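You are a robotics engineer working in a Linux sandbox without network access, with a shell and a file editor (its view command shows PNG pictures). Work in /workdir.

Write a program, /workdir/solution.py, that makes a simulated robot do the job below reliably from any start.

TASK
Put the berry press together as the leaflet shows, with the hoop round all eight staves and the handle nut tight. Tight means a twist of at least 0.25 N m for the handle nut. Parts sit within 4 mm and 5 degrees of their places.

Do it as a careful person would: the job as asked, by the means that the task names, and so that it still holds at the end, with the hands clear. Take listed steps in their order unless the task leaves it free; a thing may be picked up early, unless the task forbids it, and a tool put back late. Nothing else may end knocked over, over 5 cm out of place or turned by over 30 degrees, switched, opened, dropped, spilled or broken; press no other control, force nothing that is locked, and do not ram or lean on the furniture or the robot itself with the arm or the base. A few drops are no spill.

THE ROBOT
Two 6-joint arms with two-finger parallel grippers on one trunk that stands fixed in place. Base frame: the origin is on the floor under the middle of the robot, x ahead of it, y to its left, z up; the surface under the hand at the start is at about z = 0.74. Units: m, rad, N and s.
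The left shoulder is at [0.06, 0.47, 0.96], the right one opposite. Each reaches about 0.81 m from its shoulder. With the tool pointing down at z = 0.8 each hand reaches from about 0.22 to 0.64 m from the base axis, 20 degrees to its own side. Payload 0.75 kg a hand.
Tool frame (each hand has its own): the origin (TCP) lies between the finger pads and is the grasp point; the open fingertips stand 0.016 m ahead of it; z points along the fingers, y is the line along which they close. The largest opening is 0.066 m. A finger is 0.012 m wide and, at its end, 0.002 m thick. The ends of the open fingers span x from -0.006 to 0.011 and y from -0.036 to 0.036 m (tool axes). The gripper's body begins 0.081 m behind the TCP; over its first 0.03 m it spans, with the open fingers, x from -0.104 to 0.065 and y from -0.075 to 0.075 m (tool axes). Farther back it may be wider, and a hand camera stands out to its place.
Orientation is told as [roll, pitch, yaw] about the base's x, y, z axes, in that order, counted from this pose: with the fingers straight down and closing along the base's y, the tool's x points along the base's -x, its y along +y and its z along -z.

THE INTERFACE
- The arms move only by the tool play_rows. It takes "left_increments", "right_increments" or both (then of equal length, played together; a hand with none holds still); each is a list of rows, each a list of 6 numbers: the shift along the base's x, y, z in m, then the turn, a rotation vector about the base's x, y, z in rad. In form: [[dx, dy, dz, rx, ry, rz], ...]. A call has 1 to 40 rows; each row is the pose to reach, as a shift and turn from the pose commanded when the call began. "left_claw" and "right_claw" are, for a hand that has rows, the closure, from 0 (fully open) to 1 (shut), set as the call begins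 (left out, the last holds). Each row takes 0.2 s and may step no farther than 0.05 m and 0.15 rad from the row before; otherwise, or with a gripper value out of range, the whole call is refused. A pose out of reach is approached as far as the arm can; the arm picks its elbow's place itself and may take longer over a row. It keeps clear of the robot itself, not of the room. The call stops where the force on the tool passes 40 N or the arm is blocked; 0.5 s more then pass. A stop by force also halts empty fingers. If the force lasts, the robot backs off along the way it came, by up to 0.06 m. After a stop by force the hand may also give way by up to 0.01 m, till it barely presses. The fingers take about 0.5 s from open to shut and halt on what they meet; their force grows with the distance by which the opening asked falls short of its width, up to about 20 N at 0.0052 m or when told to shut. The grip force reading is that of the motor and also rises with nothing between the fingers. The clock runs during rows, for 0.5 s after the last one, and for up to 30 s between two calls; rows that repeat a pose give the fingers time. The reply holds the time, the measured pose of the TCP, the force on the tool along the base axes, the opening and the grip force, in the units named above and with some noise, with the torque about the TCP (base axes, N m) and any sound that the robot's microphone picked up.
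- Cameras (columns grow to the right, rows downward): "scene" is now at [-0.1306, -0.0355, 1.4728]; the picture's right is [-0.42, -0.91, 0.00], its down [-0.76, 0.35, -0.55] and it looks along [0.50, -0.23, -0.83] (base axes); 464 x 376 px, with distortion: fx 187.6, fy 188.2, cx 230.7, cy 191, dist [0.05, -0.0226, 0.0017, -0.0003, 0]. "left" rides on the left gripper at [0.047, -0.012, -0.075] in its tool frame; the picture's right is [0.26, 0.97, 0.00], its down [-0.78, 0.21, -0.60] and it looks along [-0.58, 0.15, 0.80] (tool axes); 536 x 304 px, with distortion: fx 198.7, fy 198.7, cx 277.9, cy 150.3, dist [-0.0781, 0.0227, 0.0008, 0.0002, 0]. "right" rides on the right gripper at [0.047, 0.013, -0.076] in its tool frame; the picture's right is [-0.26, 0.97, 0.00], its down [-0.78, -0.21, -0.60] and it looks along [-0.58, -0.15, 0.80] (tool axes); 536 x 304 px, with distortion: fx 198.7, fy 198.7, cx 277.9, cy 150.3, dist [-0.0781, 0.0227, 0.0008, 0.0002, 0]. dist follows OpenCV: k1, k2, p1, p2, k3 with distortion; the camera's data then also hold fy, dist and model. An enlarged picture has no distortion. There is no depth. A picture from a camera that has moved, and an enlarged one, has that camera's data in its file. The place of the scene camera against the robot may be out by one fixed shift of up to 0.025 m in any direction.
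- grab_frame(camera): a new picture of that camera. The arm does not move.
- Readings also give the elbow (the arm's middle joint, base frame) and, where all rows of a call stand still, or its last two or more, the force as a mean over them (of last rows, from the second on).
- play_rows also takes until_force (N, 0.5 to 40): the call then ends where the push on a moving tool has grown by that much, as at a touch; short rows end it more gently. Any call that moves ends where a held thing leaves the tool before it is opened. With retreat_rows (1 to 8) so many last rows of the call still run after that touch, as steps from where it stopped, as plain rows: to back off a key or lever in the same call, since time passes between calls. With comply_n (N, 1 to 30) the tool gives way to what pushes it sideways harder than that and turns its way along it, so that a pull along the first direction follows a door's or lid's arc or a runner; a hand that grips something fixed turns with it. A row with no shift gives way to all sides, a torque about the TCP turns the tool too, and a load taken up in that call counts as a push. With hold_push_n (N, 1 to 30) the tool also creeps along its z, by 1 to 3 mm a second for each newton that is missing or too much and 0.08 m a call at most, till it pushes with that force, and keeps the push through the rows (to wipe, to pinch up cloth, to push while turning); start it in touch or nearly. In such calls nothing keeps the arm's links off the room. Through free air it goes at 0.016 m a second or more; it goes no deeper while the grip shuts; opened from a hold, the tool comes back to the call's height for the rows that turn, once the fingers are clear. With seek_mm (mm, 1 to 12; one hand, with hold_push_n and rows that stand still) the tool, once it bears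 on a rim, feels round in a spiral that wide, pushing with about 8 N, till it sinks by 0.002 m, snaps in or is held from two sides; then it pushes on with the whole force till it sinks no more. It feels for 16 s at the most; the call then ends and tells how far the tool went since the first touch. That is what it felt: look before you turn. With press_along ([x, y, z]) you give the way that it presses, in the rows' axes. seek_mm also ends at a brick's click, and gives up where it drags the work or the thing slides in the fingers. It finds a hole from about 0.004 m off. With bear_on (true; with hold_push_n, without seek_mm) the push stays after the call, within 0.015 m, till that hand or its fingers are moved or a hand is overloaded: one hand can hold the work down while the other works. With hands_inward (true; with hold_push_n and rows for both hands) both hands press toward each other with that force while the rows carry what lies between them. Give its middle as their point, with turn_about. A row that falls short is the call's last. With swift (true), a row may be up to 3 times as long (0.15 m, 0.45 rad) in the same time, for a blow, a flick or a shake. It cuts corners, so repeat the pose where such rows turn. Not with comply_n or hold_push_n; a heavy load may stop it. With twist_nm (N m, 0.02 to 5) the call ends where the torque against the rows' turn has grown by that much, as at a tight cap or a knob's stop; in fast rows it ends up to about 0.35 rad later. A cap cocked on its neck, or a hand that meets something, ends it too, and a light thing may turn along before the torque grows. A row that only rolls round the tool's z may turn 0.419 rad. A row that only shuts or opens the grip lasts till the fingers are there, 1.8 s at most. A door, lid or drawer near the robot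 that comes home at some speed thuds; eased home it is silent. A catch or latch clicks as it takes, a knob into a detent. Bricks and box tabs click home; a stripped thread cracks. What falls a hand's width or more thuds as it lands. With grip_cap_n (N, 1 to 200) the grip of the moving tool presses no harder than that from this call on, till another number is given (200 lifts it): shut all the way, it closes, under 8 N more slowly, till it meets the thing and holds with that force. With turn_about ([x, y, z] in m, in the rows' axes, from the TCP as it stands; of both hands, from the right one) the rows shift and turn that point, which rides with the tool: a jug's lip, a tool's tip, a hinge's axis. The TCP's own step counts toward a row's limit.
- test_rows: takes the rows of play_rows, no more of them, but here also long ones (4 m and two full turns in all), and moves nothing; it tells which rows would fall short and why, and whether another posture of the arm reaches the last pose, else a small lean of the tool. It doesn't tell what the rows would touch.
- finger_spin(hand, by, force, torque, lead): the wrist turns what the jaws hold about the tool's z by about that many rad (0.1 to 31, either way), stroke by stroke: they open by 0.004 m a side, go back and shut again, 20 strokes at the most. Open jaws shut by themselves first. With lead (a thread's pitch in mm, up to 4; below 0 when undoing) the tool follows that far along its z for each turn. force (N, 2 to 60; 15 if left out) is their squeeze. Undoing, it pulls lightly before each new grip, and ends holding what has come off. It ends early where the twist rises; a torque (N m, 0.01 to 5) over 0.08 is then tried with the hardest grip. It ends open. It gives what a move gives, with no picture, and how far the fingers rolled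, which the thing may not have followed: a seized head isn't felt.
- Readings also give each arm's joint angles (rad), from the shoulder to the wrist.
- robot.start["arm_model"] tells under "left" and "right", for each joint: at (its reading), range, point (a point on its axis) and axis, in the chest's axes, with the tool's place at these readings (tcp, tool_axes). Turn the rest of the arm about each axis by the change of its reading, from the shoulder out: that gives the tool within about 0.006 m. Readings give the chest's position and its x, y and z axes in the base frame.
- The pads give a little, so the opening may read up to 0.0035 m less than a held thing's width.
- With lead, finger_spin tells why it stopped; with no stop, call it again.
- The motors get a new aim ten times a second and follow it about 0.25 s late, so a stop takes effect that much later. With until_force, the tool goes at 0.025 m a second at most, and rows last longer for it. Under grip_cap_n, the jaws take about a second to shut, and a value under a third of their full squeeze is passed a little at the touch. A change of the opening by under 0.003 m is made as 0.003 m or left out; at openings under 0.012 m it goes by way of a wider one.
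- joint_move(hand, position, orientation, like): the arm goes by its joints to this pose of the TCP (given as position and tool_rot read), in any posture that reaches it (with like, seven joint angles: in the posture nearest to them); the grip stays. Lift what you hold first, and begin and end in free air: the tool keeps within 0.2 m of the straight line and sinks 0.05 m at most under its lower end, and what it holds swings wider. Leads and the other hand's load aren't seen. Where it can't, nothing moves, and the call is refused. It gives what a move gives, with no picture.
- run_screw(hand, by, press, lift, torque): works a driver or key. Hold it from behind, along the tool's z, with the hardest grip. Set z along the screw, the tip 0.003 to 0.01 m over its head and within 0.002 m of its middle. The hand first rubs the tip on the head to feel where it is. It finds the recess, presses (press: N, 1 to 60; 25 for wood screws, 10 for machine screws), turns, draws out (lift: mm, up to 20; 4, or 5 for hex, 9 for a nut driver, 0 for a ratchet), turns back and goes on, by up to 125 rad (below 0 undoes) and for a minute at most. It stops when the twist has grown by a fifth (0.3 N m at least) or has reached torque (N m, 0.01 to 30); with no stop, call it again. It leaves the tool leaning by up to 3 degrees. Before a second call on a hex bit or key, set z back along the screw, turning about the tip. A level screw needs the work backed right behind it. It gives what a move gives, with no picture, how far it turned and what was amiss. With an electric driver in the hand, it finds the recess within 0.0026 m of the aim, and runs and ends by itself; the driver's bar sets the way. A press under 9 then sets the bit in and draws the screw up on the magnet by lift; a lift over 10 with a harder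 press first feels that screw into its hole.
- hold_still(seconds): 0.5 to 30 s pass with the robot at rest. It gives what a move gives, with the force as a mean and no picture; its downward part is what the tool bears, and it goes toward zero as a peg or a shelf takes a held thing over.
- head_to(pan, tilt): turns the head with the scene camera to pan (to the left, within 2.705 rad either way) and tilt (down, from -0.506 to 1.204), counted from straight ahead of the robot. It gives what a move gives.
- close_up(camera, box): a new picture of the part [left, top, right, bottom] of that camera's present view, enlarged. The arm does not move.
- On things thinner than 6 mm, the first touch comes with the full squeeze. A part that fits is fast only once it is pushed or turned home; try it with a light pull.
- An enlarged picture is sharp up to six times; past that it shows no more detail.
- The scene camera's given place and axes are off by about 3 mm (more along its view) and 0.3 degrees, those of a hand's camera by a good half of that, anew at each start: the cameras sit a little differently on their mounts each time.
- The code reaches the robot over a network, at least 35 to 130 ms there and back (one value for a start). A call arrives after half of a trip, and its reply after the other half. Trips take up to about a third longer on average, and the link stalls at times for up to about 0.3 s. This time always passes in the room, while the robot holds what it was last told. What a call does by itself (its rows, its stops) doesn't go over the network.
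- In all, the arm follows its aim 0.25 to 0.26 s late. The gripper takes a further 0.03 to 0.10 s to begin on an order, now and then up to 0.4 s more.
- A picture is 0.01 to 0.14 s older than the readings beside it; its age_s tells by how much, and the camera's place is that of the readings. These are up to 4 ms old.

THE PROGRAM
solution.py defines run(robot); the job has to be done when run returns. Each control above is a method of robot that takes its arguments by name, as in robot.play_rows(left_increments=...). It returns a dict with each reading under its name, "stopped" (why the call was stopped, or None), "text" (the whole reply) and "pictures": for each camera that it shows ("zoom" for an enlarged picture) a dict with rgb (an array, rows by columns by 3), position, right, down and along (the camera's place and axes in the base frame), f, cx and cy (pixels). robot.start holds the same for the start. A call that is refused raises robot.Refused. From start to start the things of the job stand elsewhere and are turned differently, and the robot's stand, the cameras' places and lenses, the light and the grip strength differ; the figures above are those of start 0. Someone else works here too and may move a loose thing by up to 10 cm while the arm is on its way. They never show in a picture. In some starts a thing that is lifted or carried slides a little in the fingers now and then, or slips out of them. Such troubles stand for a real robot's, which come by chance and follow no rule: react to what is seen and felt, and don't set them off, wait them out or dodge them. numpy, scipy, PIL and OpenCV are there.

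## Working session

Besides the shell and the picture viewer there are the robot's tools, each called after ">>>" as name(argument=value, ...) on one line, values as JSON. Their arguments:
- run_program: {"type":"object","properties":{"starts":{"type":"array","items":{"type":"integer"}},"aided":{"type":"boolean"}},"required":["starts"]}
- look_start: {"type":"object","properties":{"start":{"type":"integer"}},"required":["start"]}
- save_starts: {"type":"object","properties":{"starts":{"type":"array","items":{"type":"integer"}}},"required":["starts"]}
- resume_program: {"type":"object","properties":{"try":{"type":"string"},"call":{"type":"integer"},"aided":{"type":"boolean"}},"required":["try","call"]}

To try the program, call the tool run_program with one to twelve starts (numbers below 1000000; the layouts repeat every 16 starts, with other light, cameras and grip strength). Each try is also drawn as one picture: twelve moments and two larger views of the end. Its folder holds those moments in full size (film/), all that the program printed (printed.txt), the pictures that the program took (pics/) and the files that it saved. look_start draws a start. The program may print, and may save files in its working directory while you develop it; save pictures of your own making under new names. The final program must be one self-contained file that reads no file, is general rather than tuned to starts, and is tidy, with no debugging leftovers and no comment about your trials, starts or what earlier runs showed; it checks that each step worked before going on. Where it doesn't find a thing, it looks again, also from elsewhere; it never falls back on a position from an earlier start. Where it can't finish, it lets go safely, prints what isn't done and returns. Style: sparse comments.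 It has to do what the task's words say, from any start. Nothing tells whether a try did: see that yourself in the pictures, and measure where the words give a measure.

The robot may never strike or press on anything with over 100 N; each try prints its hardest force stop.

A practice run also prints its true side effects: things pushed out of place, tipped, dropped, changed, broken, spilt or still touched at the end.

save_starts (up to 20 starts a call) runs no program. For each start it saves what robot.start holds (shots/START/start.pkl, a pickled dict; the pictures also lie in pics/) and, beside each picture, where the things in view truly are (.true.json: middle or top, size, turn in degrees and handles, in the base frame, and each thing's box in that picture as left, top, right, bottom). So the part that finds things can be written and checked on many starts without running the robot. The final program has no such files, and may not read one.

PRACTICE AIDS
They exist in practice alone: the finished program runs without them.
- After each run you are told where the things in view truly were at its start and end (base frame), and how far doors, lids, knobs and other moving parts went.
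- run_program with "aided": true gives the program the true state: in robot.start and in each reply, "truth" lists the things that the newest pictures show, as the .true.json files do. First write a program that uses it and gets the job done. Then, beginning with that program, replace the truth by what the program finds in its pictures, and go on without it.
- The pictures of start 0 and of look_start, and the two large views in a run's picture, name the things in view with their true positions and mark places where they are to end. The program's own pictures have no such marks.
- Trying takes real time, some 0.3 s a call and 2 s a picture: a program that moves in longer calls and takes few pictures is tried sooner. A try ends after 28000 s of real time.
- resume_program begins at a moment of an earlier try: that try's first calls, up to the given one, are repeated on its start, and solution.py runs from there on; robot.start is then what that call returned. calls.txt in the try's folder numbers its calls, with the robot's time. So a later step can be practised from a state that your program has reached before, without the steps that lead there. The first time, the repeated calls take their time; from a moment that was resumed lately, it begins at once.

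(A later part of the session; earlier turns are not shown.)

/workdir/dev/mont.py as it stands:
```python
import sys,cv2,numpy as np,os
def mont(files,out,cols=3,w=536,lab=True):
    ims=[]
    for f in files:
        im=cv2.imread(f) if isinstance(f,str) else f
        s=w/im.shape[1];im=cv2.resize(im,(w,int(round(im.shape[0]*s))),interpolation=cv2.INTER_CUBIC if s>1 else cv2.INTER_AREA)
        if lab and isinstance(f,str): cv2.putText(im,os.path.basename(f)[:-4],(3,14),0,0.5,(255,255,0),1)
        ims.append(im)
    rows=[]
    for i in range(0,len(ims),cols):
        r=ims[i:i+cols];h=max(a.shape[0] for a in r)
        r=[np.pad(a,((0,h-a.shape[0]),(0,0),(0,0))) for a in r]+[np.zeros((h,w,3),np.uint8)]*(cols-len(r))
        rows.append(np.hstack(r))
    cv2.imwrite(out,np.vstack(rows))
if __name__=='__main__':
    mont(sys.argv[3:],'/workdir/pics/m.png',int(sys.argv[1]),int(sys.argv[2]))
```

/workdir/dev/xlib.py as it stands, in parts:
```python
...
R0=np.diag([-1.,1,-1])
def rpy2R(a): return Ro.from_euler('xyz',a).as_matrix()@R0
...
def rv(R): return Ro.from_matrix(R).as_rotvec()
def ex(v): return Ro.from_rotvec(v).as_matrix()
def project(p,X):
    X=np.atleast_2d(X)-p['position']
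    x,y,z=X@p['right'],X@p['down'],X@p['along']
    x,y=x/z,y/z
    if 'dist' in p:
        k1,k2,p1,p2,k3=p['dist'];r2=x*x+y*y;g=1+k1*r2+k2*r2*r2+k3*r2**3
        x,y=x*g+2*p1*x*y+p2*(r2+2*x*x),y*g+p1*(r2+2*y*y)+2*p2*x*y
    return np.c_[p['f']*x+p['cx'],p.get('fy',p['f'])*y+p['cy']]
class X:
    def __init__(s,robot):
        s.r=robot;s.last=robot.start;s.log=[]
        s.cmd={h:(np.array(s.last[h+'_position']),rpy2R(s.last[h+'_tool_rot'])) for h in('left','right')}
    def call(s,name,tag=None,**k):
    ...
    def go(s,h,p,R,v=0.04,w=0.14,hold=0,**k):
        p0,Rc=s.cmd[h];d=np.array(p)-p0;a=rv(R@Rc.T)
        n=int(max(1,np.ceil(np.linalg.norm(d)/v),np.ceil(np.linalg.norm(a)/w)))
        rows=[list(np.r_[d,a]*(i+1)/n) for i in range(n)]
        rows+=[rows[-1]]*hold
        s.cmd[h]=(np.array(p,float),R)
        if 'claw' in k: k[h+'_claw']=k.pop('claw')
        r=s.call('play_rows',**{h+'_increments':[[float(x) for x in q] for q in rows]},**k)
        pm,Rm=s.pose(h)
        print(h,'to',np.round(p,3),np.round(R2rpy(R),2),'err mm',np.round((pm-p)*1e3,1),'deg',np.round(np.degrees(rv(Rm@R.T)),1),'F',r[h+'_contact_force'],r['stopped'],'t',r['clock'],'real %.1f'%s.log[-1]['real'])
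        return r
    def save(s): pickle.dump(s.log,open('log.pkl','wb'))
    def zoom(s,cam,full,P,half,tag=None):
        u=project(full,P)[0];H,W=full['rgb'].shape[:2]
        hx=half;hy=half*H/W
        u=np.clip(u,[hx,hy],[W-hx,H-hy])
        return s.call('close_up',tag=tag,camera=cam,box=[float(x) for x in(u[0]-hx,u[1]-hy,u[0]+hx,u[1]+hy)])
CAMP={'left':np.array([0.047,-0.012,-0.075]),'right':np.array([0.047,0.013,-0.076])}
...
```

```bash
cd /workdir; ls runs/005_start0/pics | tail -4; cat runs/005_start0/pics/016_zoom.json;  python3 dev/mont.py 4 464 $(for s in 0 1 2 3 4 5 6 7; do ls runs/005_start$s/pics/*.png | tail -1; done; for s in 8 9 10 11 12 13 14 15; do ls runs/006_start$s/pics/*.png | tail -1; done); python3 -c "
import pickle
L=pickle.load(open('runs/005_start0/log.pkl','rb'));print([round(d['real'],2) for d in L])"
```

```text
018_zoom.json
018_zoom.png
019_zoom.json
019_zoom.png
{"position": [-0.1193, -0.0181, 1.4786], "right": [-0.2019, -0.9794, 0.0], "down": [-0.7794, 0.1607, -0.6056], "along": [0.5931, -0.1223, -0.7958], "f": 1179.3, "cx": 266.9, "cy": 391.3, "age_s": 0.025}[1.69, 1.42, 0.8, 1.25, 0.56, 0.64, 0.7, 0.49, 0.55, 0.59, 0.61, 0.47, 0.54, 0.56, 0.58, 0.58, 0.43, 0.55]
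```

View /workdir/pics/m.png

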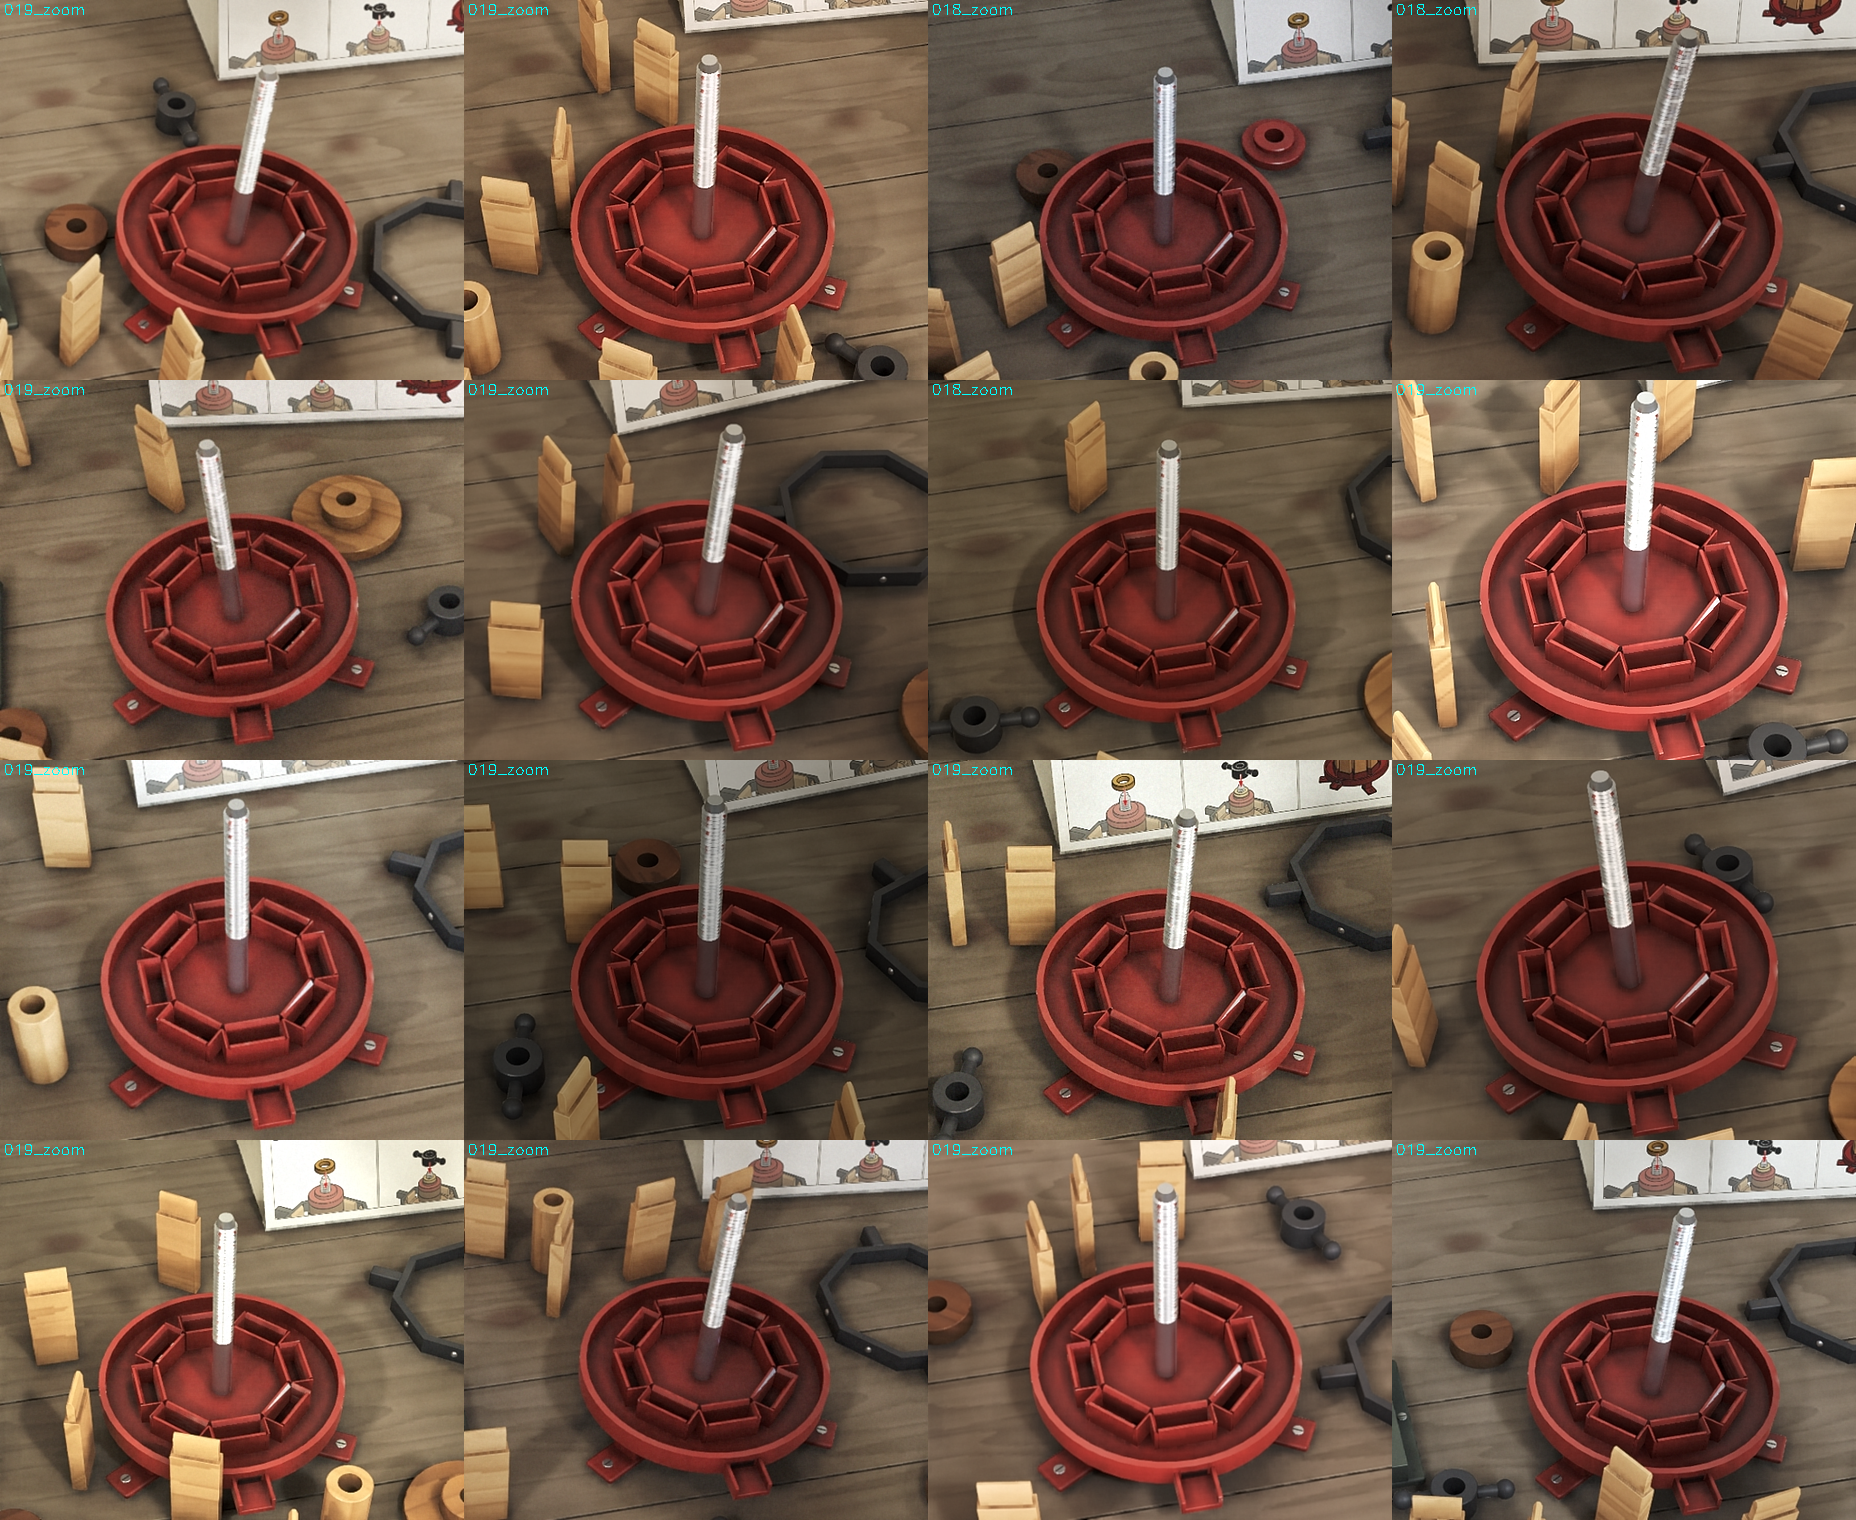

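```bash
cd /workdir
python3 - <<'E'
import cv2,json,numpy as np
im=cv2.imread('/workdir/runs/005_start7/pics/019_zoom.png')
a=cv2.resize(im[:, 70:410],None,fx=3,fy=3,interpolation=cv2.INTER_CUBIC)
b=cv2.resize(cv2.imread('/workdir/runs/004_start2/pics/020_zoom.png')[0:304,190:470],None,fx=3.3,fy=3.3,interpolation=cv2.INTER_CUBIC)
b=np.pad(b,((0,a.shape[0]-b.shape[0]),(0,0),(0,0)))
cv2.imwrite('/workdir/pics/m.png',np.hstack([a,b]))
print(open('/workdir/runs/005_start7/pics/019_zoom.json').read(),open('/workdir/runs/004_start2/pics/020_zoom.json').read())
E
```

```text
{"position": [-0.1193, -0.0179, 1.4787], "right": [-0.1998, -0.9798, 0.0], "down": [-0.7793, 0.1589, -0.6062], "along": [0.594, -0.1211, -0.7953], "f": 1429.9, "cx": 156.4, "cy": 288.1, "age_s": 0.047} {"position": [0.3903, -0.136, 1.1181], "right": [0.1754, 0.9755, -0.1323], "down": [0.9739, -0.1522, 0.1684], "along": [0.1442, -0.1585, -0.9768], "f": 392.8, "cx": 247.6, "cy": 158.2, "age_s": 0.135}
```

View /workdir/pics/m.png

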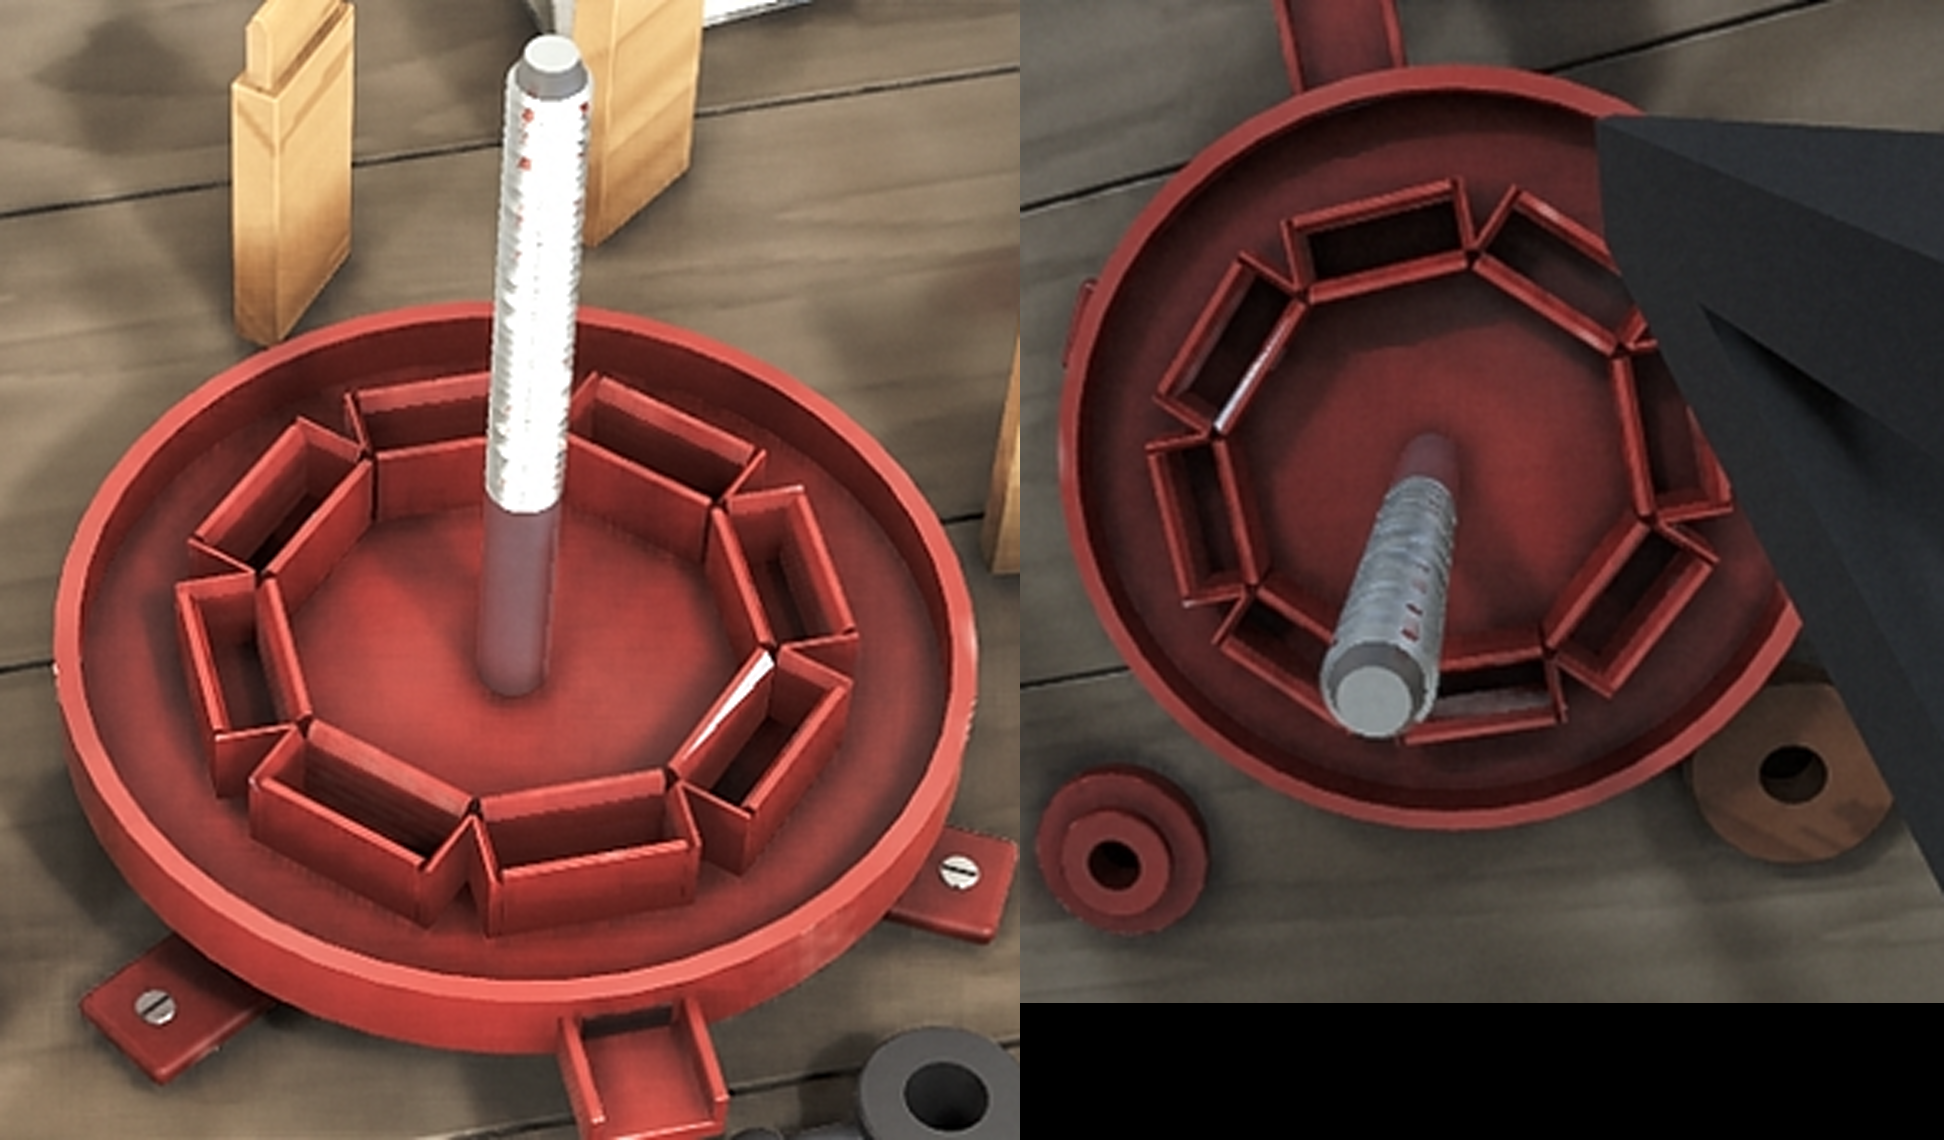

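```bash
cd /workdir; cat >> dev/xlib.py <<'E'
def Rz(a): c,s=np.cos(a),np.sin(a);return np.array([[c,-s,0],[s,c,0],[0,0,1.]])
def Ry(a): c,s=np.cos(a),np.sin(a);return np.array([[c,0,s],[0,1.,0],[-s,0,c]])
def Rx(a): c,s=np.cos(a),np.sin(a);return np.array([[1.,0,0],[0,c,-s],[0,s,c]])
SH={'left':np.array([0.06,0.47,0.96]),'right':np.array([0.06,-0.47,0.96])}
LO=np.array([-3.054,-1.815,0.035,-3.054,-1.833,-3.054]);HI=np.array([3.054,1.222,3.107,3.054,2.199,3.054])
def qread(r,h):
    q=np.array(r[h+'_joint angles'])[[0,1,3,4,5,6]]
    return q*([-1,1,1,-1,1,-1] if h=='left' else 1)
def fk(h,q):
    R=Rz(q[0])@Ry(q[1]);e=SH[h]+R@[0.06,0,0.3];R=R@Ry(q[2]);w=e+R@[0,0,0.3]
    R=R@Rz(q[3])@Ry(q[4])@Rz(q[5]);return w+0.2*R[:,2],R
def ik(h,p,R):
    w=p-0.2*R[:,2]-SH[h];q1=np.arctan2(w[1],w[0]);r=np.hypot(w[0],w[1]);d=np.hypot(r,w[2])
    a=np.hypot(0.06,0.3);b=0.3
    c=(a*a+d*d-b*b)/(2*a*d)
    if abs(c)>1: return None
    up=np.arctan2(r,w[2])-np.arccos(c);q2=up-np.arctan2(0.06,0.3)
    fo=np.arctan2(r-a*np.sin(up),w[2]-a*np.cos(up));q3=fo-q2
    M=(Rz(q1)@Ry(fo)).T@R
    return np.array([q1,q2,q3,np.arctan2(M[1,2],M[0,2]),np.arccos(np.clip(M[2,2],-1,1)),np.arctan2(M[2,1],-M[2,0])])
def okq(q,m=0.1): return q is not None and (q>LO+m).all() and (q<HI-m).all() and q[2]>0.45 and q[4]>0.3 and abs(q[3])<1.7
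def pathok(h,a,b):
    prev=None
    for t in np.linspace(0,1,15):
        q=ik(h,a[0]+(b[0]-a[0])*t,ex(rv(b[1]@a[1].T)*t)@a[1])
        if not okq(q,0.05) or (prev is not None and np.abs(q-prev).max()>1): return False
        prev=q
    return True
E
cat > dev/e3.py <<'E'
def run(robot):
    x=X(robot);rng=np.random.default_rng(1)
    import builtins
    for h,s in(('left',1),('right',-1)):
        x.go(h,[0.30,0.47*s,1.15],R0)
    x.call('head_to',pan=-0.2,tilt=0.92)
    f=x.call('grab_frame',camera='scene')['pictures']['scene']
    im=f['rgb'].astype(float)
    m=(im[...,0]>1.8*im[...,1])&(im[...,0]>1.8*im[...,2])&(im[...,0]>35)
    u=project(f,[[0.3,0.25,0.75],[0.65,0.25,0.75],[0.65,-0.45,0.75],[0.3,-0.45,0.75]])
    mm=np.zeros(m.shape,np.uint8);cv2.fillConvexPoly(mm,u.astype(np.int32),1)
    d=cv2.GaussianBlur((m&(mm>0)).astype(np.float32),(0,0),9)
    v,u=np.unravel_index(d.argmax(),d.shape)
    ray=f['along']+f['right']*(u-f['cx'])/f['f']+f['down']*(v-f['cy'])/f['fy']
    B=f['position']+ray*(0.775-f['position'][2])/ray[2]
    x.call('close_up',tag='base',camera='scene',box=[int(u-37),int(v-41),int(u+37),int(v+21)])
    for h in('right','left'):
        n=0
        for it in range(40000):
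            az=np.arctan2(*(B-SH[h])[1::-1])
            R=Rz(az+rng.uniform(-1.2,1.2))@Ry(-rng.uniform(-0.2,1.1))@R0@Rz(rng.uniform(-2.4,2.4))
            dirn=np.array([-0.33+rng.uniform(-.12,.12),-0.08*(1 if h=='right' else -1)+rng.uniform(-.1,.1),0.94])
            p=B+[0,0,0.03]-R@(CAMP[h]+rng.uniform(0.27,0.4)*dirn)
            if p[2]<1.0 or p[2]>1.12 or (p+R@[-0.104,0,-0.09])[2]<1.0 or p[0]>0.56: continue
            if not pathok(h,x.cmd[h],(p,R)): continue
            x.go(h,p,R)
            f=x.call('grab_frame',camera=h)['pictures'][h]
            x.zoom(h,f,B+[0,0,0.04],170,tag=h)
            n+=1
            if n>=22: break
        # repeatability
        p,R=x.cmd[h]
        for d in([.02,0,0,0,0,0],[-.02,0,0,0,0,0],[0,.02,0,0,0,0],[0,-.02,0,0,0,0],[0,0,.02,0,0,0],[0,0,-.02,0,0,0],[0,0,0,0,0,.2],[0,0,0,0,0,-.2]):
            d=np.array(d);x.go(h,p+d[:3],ex(d[3:])@R);x.go(h,p,R,v=0.01)
            f=x.call('grab_frame',camera=h)['pictures'][h]
            x.zoom(h,f,B+[0,0,0.04],170,tag=h)
        home=(np.array([0.3,SH[h][1],1.15]),R0)
        x.call('joint_move',hand=h,position=list(home[0]),orientation=[0,0,0]);x.cmd[h]=home
        for ax in range(3):
            for k in list(range(1,9))+list(range(7,-9,-1))+[0]:
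                if h=='right': x.go(h,home[0]+np.eye(3)[ax]*k*0.001,R0)
    x.save()
E
sed -i "s/^        print(h,'to'/        if getattr(s,'verbose',0): print(h,'to'/" dev/xlib.py
cat dev/xlib.py dev/e3.py > solution.py
```

```text
(no output)
```

>>> run_program(starts=[8,4])

```text
start 8: the program ran to its end; ended at 230 s after 278 calls; force stops 0; side effects: none; picture: runs/007_start8/film.png
truly, at the start (base frame, m): screw sleeve middle [0.43, -0.005, 0.775], turned 3.0 degrees; oak pressing disc middle [0.341, -0.371, 0.754], turned -172.0 degrees; spacer block middle [0.286, 0.217, 0.749], turned 175.0 degrees; spacer block middle [0.622, 0.051, 0.749], turned -55.0 degrees; thrust head middle [0.509, -0.62, 0.748], turned -142.0 degrees; brass ring middle [0.303, -0.541, 0.744], turned -55.0 degrees; basket stave middle [0.285, 0.11, 0.79], turned 160.0 degrees; basket stave middle [0.631, -0.047, 0.79], turned 167.0 degrees; basket stave middle [0.46, 0.35, 0.79], turned -19.0 degrees; basket stave middle [0.371, 0.073, 0.79], turned -168.0 degrees; basket stave middle [0.369, 0.141, 0.79], turned -96.0 degrees; basket stave middle [0.698, 0.049, 0.79], turned 92.0 degrees; basket stave middle [0.37, 0.249, 0.79], turned -136.0 degrees; basket stave middle [0.414, 0.338, 0.79], turned 89.0 degrees; iron hoop middle [0.521, -0.384, 0.748], turned -122.0 degrees; handle nut middle [0.283, -0.045, 0.752], turned 97.0 degrees
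truly, at the end (base frame, m): screw sleeve middle [0.43, -0.005, 0.775], turned 3.0 degrees; oak pressing disc middle [0.341, -0.371, 0.754], turned -172.0 degrees; spacer block middle [0.286, 0.217, 0.749], turned 175.0 degrees; spacer block middle [0.622, 0.051, 0.749], turned -55.0 degrees; thrust head middle [0.509, -0.62, 0.748], turned -142.0 degrees; brass ring middle [0.303, -0.541, 0.744], turned -55.0 degrees; basket stave middle [0.285, 0.11, 0.79], turned 160.0 degrees; basket stave middle [0.631, -0.047, 0.79], turned 167.0 degrees; basket stave middle [0.46, 0.35, 0.79], turned -19.0 degrees; basket stave middle [0.371, 0.073, 0.79], turned -168.0 degrees; basket stave middle [0.369, 0.141, 0.79], turned -96.0 degrees; basket stave middle [0.698, 0.049, 0.79], turned 92.0 degrees; basket stave middle [0.37, 0.249, 0.79], turned -136.0 degrees; basket stave middle [0.414, 0.338, 0.79], turned 89.0 degrees; iron hoop middle [0.521, -0.384, 0.748], turned -122.0 degrees; handle nut middle [0.283, -0.045, 0.752], turned 97.0 degrees

start 4: the program ran to its end; ended at 226 s after 278 calls; force stops 0; side effects: none; picture: runs/007_start4/film.png
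truly, at the start (base frame, m): screw sleeve middle [0.308, -0.033, 0.775], turned -161.0 degrees; oak pressing disc middle [0.613, -0.11, 0.754], turned -125.0 degrees; spacer block middle [0.419, 0.303, 0.749], turned 57.0 degrees; spacer block middle [0.424, 0.178, 0.749], turned 53.0 degrees; thrust head middle [0.329, -0.327, 0.748], turned -45.0 degrees; brass ring middle [0.483, -0.398, 0.744], turned -78.0 degrees; basket stave middle [0.73, 0.265, 0.79], turned 5.0 degrees; basket stave middle [0.76, 0.168, 0.79], turned -85.0 degrees; basket stave middle [0.357, 0.153, 0.79], turned 153.0 degrees; basket stave middle [0.663, 0.228, 0.79], turned -146.0 degrees; basket stave middle [0.406, 0.426, 0.79], turned 102.0 degrees; basket stave middle [0.67, 0.043, 0.79], turned 125.0 degrees; basket stave middle [0.347, 0.279, 0.79], turned -88.0 degrees; basket stave middle [0.597, 0.485, 0.746], turned -140.0 degrees; iron hoop middle [0.608, -0.339, 0.748], turned 89.0 degrees; handle nut middle [0.485, -0.171, 0.752], turned 125.0 degrees
truly, at the end (base frame, m): screw sleeve middle [0.308, -0.033, 0.775], turned -161.0 degrees; oak pressing disc middle [0.613, -0.11, 0.754], turned -125.0 degrees; spacer block middle [0.419, 0.303, 0.749], turned 57.0 degrees; spacer block middle [0.424, 0.178, 0.749], turned 53.0 degrees; thrust head middle [0.329, -0.327, 0.748], turned -45.0 degrees; brass ring middle [0.483, -0.398, 0.744], turned -78.0 degrees; basket stave middle [0.73, 0.265, 0.79], turned 5.0 degrees; basket stave middle [0.76, 0.168, 0.79], turned -85.0 degrees; basket stave middle [0.357, 0.153, 0.79], turned 153.0 degrees; basket stave middle [0.663, 0.228, 0.79], turned -146.0 degrees; basket stave middle [0.406, 0.426, 0.79], turned 102.0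 degrees; basket stave middle [0.67, 0.043, 0.79], turned 125.0 degrees; basket stave middle [0.347, 0.279, 0.79], turned -88.0 degrees; basket stave middle [0.597, 0.485, 0.746], turned -140.0 degrees; iron hoop middle [0.608, -0.339, 0.748], turned 89.0 degrees; handle nut middle [0.485, -0.171, 0.752], turned 125.0 degrees
```

```bash
cd /workdir; cat > dev/load.py <<'E'
import pickle,glob,cv2,numpy as np,json,os
def load(run):
    """calls of a run, with the pictures put back in"""
    L=pickle.load(open(run+'/log.pkl','rb'))
    files=[f for f in sorted(glob.glob(run+'/pics/*.png'),key=lambda f:int(os.path.basename(f).split('_')[0])) if not os.path.basename(f).startswith('000')]
    i=0
    for d in L:
        for c,p in d['pictures'].items():
            while True:
                j=json.load(open(files[i][:-4]+'.json'))
                if files[i].endswith(c+'.png') and abs(j['f']-p['f'])<1e-3 and np.allclose(j['position'],p['position'],atol=2e-4): break
                i+=1
            p['rgb']=cv2.imread(files[i])[...,::-1].copy();p['file']=files[i];i+=1
    return L
E
python3 - <<'E'
import sys;sys.path.insert(0,'/workdir/dev')
from xlib import *;from load import load;from mont import mont
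L=load('/workdir/runs/007_start8')
print([d['text'][:0]+str(d['stopped']) for d in L if d['stopped']],[ (i,d['text'][d['text'].find('out of reach'):][:120]) for i,d in enumerate(L) if 'out of reach' in d['text']])
for d in L:
    if d['name']=='joint_move': print(d['text'][-400:], d['right_position'],d['left_position'])
e=[]
for d in L:
    if d['name']=='play_rows':
        for h in('left','right'):
            p,R=fk(h,qread(d,h));e.append(np.r_[(p-d[h+'_position'])*1e3,np.degrees(rv(R@rpy2R(d[h+'_tool_rot']).T))])
print(np.mean(e,0),np.std(e,0),np.abs(e).max(0))
S=[d for d in L if d['name']=='play_rows' and abs(d['cmd']['right'][0][2]-1.15)<0.01 and 'right_increments' in d['args']][-75:]
for d in S: print(np.round((d['cmd']['right'][0]-[.3,-.47,1.15])*1e3),np.round((np.array(d['right_position'])-[.3,-.47,1.15])*1e3,1),d['right_tool_rot'],d['right_contact_force'],round(d['real'],2))
Z=[d['pictures']['zoom']['file'] for d in L if d['tag'] in('left','right')]
mont(Z[:12]+Z[30:42],'/workdir/pics/m.png',4,480)
E
```

```text
[] []
ool_rot: [-0.003, 0.016, -0.005]
right_contact_force: [6.9, 1.3, 5.5]
right_torque: [-0.12, 0.09, -0.12]
right_finger_gap: 0.0661
right_gripper_force: 0.1
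right_joint angles: [0.005, -0.335, 0.0, 1.625, -0.003, 1.869, 0.009]
right_elbow: [0.0168, -0.47, 1.2631]
chest position: [-0.0, 0.0001, 0.96]
chest axes: [[1.0, -0.0001, 0.0], [0.0001, 1.0, 0.0], [0.0, 0.0, 1.0]]
head pan, tilt: [-0.201, 0.92] [0.3023, -0.469, 1.1464] [0.298, 0.4683, 1.155]
ight_tool_rot: [0.0, 0.014, -0.003]
right_contact_force: [0.6, -0.5, 0.0]
right_torque: [0.01, -0.02, 0.04]
right_finger_gap: 0.0661
right_gripper_force: 0.1
right_joint angles: [0.0, -0.346, 0.0, 1.634, 0.0, 1.868, 0.002]
right_elbow: [0.0151, -0.4701, 1.2619]
chest position: [-0.0, 0.0001, 0.96]
chest axes: [[1.0, 0.0001, 0.0], [-0.0001, 1.0, 0.0], [0.0, 0.0, 1.0]]
head pan, tilt: [-0.201, 0.92] [0.2999, -0.4702, 1.1463] [0.3027, 0.4692, 1.1464]
[ 0.30660582  0.04258766 -0.26780061  0.00047086  0.05882318  0.01242265] [0.22237129 0.24838001 0.3022209  0.03926749 0.06881727 0.06646504] [1.00547614 1.07765607 1.06207389 0.17144219 0.16596613 0.20118839]
[1. 0. 0.] [ 2.8  1.  -4.2] [-0.002, 0.016, -0.004] [5.8, 0.6, 4.7] 0.45
[2. 0. 0.] [ 2.7  1.  -4.3] [-0.002, 0.016, -0.004] [3.8, 1.8, 2.8] 0.5
[3. 0. 0.] [ 2.7  1.  -4.2] [-0.002, 0.016, -0.004] [-1.1, 0.7, -0.2] 0.93
[4. 0. 0.] [ 3.   0.9 -4.5] [-0.002, 0.016, -0.004] [-3.9, 0.3, -3.6] 0.45
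[5. 0. 0.] [ 3.8  0.8 -5.1] [-0.002, 0.018, -0.004] [-4.9, 1.8, -3.6] 0.47
[6. 0. 0.] [ 4.4  0.8 -5.5] [-0.002, 0.021, -0.003] [-5.3, 1.3, -7.4] 0.5
[7. 0. 0.] [ 5.1  0.1 -5.2] [-0.002, 0.019, -0.003] [-5.2, 1.6, -5.8] 0.5
[8. 0. 0.] [ 5.6  0.2 -5.3] [-0.002, 0.021, -0.003] [-6.5, 1.5, -6.3] 0.46
[7. 0. 0.] [ 5.7  0.2 -5.1] [-0.002, 0.019, -0.003] [-5.0, 1.4, -6.7] 0.47
[6. 0. 0.] [ 5.8  0.2 -5.1] [-0.002, 0.019, -0.003] [-1.8, 0.7, -2.2] 1.01
[5. 0. 0.] [ 5.8  0.2 -5. ] [-0.002, 0.019, -0.003] [1.2, 1.5, 0.8] 0.55
[4. 0. 0.] [ 6.   0.2 -5. ] [-0.002, 0.018, -0.004] [6.2, 0.9, 3.7] 0.61
[3. 0. 0.] [ 5.4  0.1 -4.8] [-0.002, 0.016, -0.004] [7.0, 1.0, 5.4] 0.52
[2. 0. 0.] [ 4.3 -0.2 -4.8] [-0.002, 0.014, -0.003] [7.3, 1.2, 4.9] 0.68
[1. 0. 0.] [ 3.3  0.  -4.6] [-0.002, 0.014, -0.003] [6.2, 0.2, 5.0] 0.5
[0. 0. 0.] [ 2.2 -0.1 -5.3] [-0.002, 0.016, -0.003] [6.5, 1.1, 4.7] 0.52
[-1.  0.  0.] [ 1.3 -0.1 -4.7] [-0.002, 0.014, -0.003] [7.4, 1.4, 5.4] 0.96
[-2.  0.  0.] [ 0.4  0.  -4.4] [-0.002, 0.012, -0.004] [6.9, 0.8, 5.1] 0.48
[-3.  0.  0.] [ 0.3  0.  -4.4] [-0.002, 0.014, -0.004] [7.3, 1.0, 5.5] 0.55
[-4.  0.  0.] [-1.1  0.1 -4.5] [-0.002, 0.014, -0.004] [5.5, -0.7, 5.5] 0.56
[-5.  0.  0.] [-2.4 -0.1 -4.4] [-0.002, 0.016, -0.004] [4.8, -0.5, 1.6] 0.62
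[-6.  0.  0.] [-2.8 -0.1 -4.1] [-0.002, 0.016, -0.004] [5.7, -0.5, 4.9] 0.48
[-7.  0.  0.] [-4.3  0.  -3.5] [-0.002, 0.012, -0.004] [6.5, -1.1, 5.2] 0.49
[-8.  0.  0.] [-5.5  0.  -3.2] [-0.002, 0.012, -0.004] [5.6, -0.8, 5.6] 1.14
[0. 0. 0.] [-3.2  0.1 -5. ] [-0.002, 0.018, -0.003] [-4.9, -1.7, -4.1] 0.55
[0. 1. 0.] [-3.1  0.1 -5. ] [-0.002, 0.018, -0.003] [-4.9, -1.8, -4.0] 0.5
[0. 2. 0.] [-2.5  0.  -5. ] [-0.002, 0.016, -0.003] [-3.4, -1.3, -3.1] 0.55
[0. 3. 0.] [-2.3  0.9 -4.8] [-0.002, 0.016, -0.005] [-2.9, -1.1, -2.9] 0.54
[0. 4. 0.] [-2.3  1.6 -4.8] [-0.002, 0.016, -0.007] [-3.2, -0.6, -2.3] 0.49
[0. 5. 0.] [-2.1  2.2 -4.7] [-0.002, 0.016, -0.007] [-3.5, -1.7, -2.5] 0.47
[0. 6. 0.] [-1.9  4.5 -4.8] [-0.002, 0.012, -0.005] [-1.7, -1.8, -0.5] 0.51
[0. 7. 0.] [-1.3  5.6 -5.2] [-0.002, 0.014, -0.005] [-3.3, -1.7, -4.2] 0.95
[0. 8. 0.] [-1.2  5.7 -5.1] [-0.002, 0.014, -0.005] [-3.4, -1.4, -4.3] 0.45
[0. 7. 0.] [-1.2  5.7 -5. ] [-0.002, 0.014, -0.005] [-3.5, -2.2, -3.5] 0.47
[0. 6. 0.] [-1.2  5.9 -5. ] [-0.002, 0.014, -0.005] [-2.6, 1.0, -2.8] 0.54
[0. 5. 0.] [-1.2  5.8 -5. ] [-0.002, 0.014, -0.005] [-2.4, 0.6, -2.5] 0.52
[0. 4. 0.] [-1.1  5.6 -5.4] [-0.002, 0.017, -0.002] [-6.2, 1.2, -6.6] 0.52
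[0. 3. 0.] [-1.1  4.3 -5.4] [-0.002, 0.017, -0.004] [-3.6, 2.2, -4.9] 0.53
[0. 2. 0.] [-1.1  3.1 -5.5] [-0.002, 0.017, -0.004] [-1.6, 1.0, -3.0] 0.58
[0. 1. 0.] [-0.9  1.7 -5.3] [-0.002, 0.016, -0.004] [-1.5, 1.4, -1.8] 0.96
[0. 0. 0.] [-1.   1.6 -5.2] [-0.002, 0.016, -0.004] [-3.3, 1.5, -3.1] 0.5
[ 0. -1.  0.] [-1.1  0.6 -5. ] [-0.002, 0.016, -0.004] [-3.0, 2.4, -3.2] 0.49
[ 0. -2.  0.] [-1.1 -0.7 -5. ] [-0.002, 0.016, -0.002] [-0.3, 1.9, -0.6] 0.52
[ 0. -3.  0.] [-0.8 -1.7 -5.2] [-0.002, 0.016, -0.004] [-2.8, 1.1, -2.5] 0.54
[ 0. -4.  0.] [-0.5 -1.9 -5.5] [-0.002, 0.017, -0.004] [-5.4, 2.3, -5.3] 0.53
[ 0. -5.  0.] [-0.5 -3.1 -5.2] [-0.002, 0.017, -0.004] [-2.1, 2.0, -3.5] 0.58
[ 0. -6.  0.] [-0.6 -5.  -4.9] [0.0, 0.016, -0.004] [-3.1, 2.1, -1.9] 0.53
[ 0. -7.  0.] [-0.5 -6.  -4.9] [0.0, 0.016, -0.004] [-3.5, 1.8, -2.8] 0.99
[ 0. -8.  0.] [-0.3 -6.3 -5.1] [0.0, 0.017, -0.004] [-5.1, 1.2, -6.1] 0.55
[0. 0. 0.] [-0.1 -2.  -4.9] [-0.002, 0.018, -0.005] [-1.0, -1.0, -4.2] 0.58
[0. 0. 1.] [-0.6 -1.8 -4.8] [-0.002, 0.019, -0.005] [-3.3, -1.8, -4.9] 0.58
[0. 0. 2.] [-1.2 -1.6 -4.6] [-0.002, 0.021, -0.005] [-3.2, -2.7, -5.5] 0.57
[0. 0. 3.] [-1.1 -1.5 -3. ] [-0.002, 0.019, -0.005] [-5.6, -1.2, -7.5] 0.54
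[0. 0. 4.] [-1.5 -1.5 -1.6] [-0.002, 0.019, -0.005] [-6.1, -0.6, -5.6] 0.55
[0. 0. 5.] [-0.4 -1.7 -1.3] [-0.002, 0.019, -0.005] [-6.6, -1.5, -6.5] 0.54
[0. 0. 6.] [-0.7 -1.6  0.2] [-0.002, 0.019, -0.005] [-6.2, -2.0, -6.7] 0.54
[0. 0. 7.] [-0.9 -1.6  0.6] [-0.002, 0.019, -0.005] [-5.2, -2.1, -6.8] 0.96
[0. 0. 8.] [-1.3 -1.2  1.9] [-0.002, 0.019, -0.005] [-5.3, -1.1, -7.7] 0.55
[0. 0. 7.] [-1.2 -1.2  2. ] [-0.002, 0.019, -0.005] [-2.1, -1.0, -3.3] 0.45
[0. 0. 6.] [-0.8 -1.2  2. ] [-0.002, 0.017, -0.005] [-0.8, -0.3, -0.7] 0.52
[0. 0. 5.] [-0.3 -1.3  2.1] [0.0, 0.014, -0.005] [-0.5, -0.5, 0.2] 0.54
[0. 0. 4.] [ 0.3 -1.4  2. ] [0.0, 0.01, -0.005] [4.0, -0.3, 4.4] 0.6
[0. 0. 3.] [ 0.5 -1.3  0.1] [0.0, 0.012, -0.005] [4.2, -0.2, 4.8] 0.5
[0. 0. 2.] [ 1.2 -1.4 -0.2] [0.0, 0.01, -0.005] [3.9, -0.5, 4.5] 0.49
[0. 0. 1.] [ 1.1 -1.3 -1.6] [0.0, 0.012, -0.005] [3.6, -0.4, 4.9] 0.5
[0. 0. 0.] [ 1.8 -1.3 -1.8] [0.0, 0.009, -0.005] [2.4, -0.9, 4.5] 0.96
[ 0.  0. -1.] [ 1.7 -1.4 -3.5] [0.0, 0.012, -0.005] [3.7, -0.1, 6.0] 0.49
[ 0.  0. -2.] [ 1.8 -1.3 -4.2] [0.0, 0.012, -0.005] [3.3, 0.3, 5.0] 0.48
[ 0.  0. -3.] [ 2.  -1.4 -5.5] [0.0, 0.014, -0.005] [3.9, 0.0, 5.5] 0.54
[ 0.  0. -4.] [ 2.  -1.3 -7.3] [0.0, 0.014, -0.005] [5.3, 0.5, 5.2] 0.6
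[ 0.  0. -5.] [ 1.4 -1.4 -9. ] [0.0, 0.018, -0.005] [6.9, -0.3, 5.2] 0.52
[ 0.  0. -6.] [ 2.1 -1.2 -9.4] [0.0, 0.016, -0.005] [6.1, -0.3, 4.9] 0.57
[ 0.  0. -7.] [ 2.3 -1.2 -9.8] [0.0, 0.016, -0.005] [4.4, 0.3, 5.8] 0.54
[ 0.  0. -8.] [  1.6  -1.3 -11.8] [0.0, 0.016, -0.005] [6.4, -0.4, 5.3] 0.66
[0. 0. 0.] [-1.1 -1.1 -6.7] [0.0, 0.022, -0.005] [-3.2, -0.5, -5.9] 0.6
```

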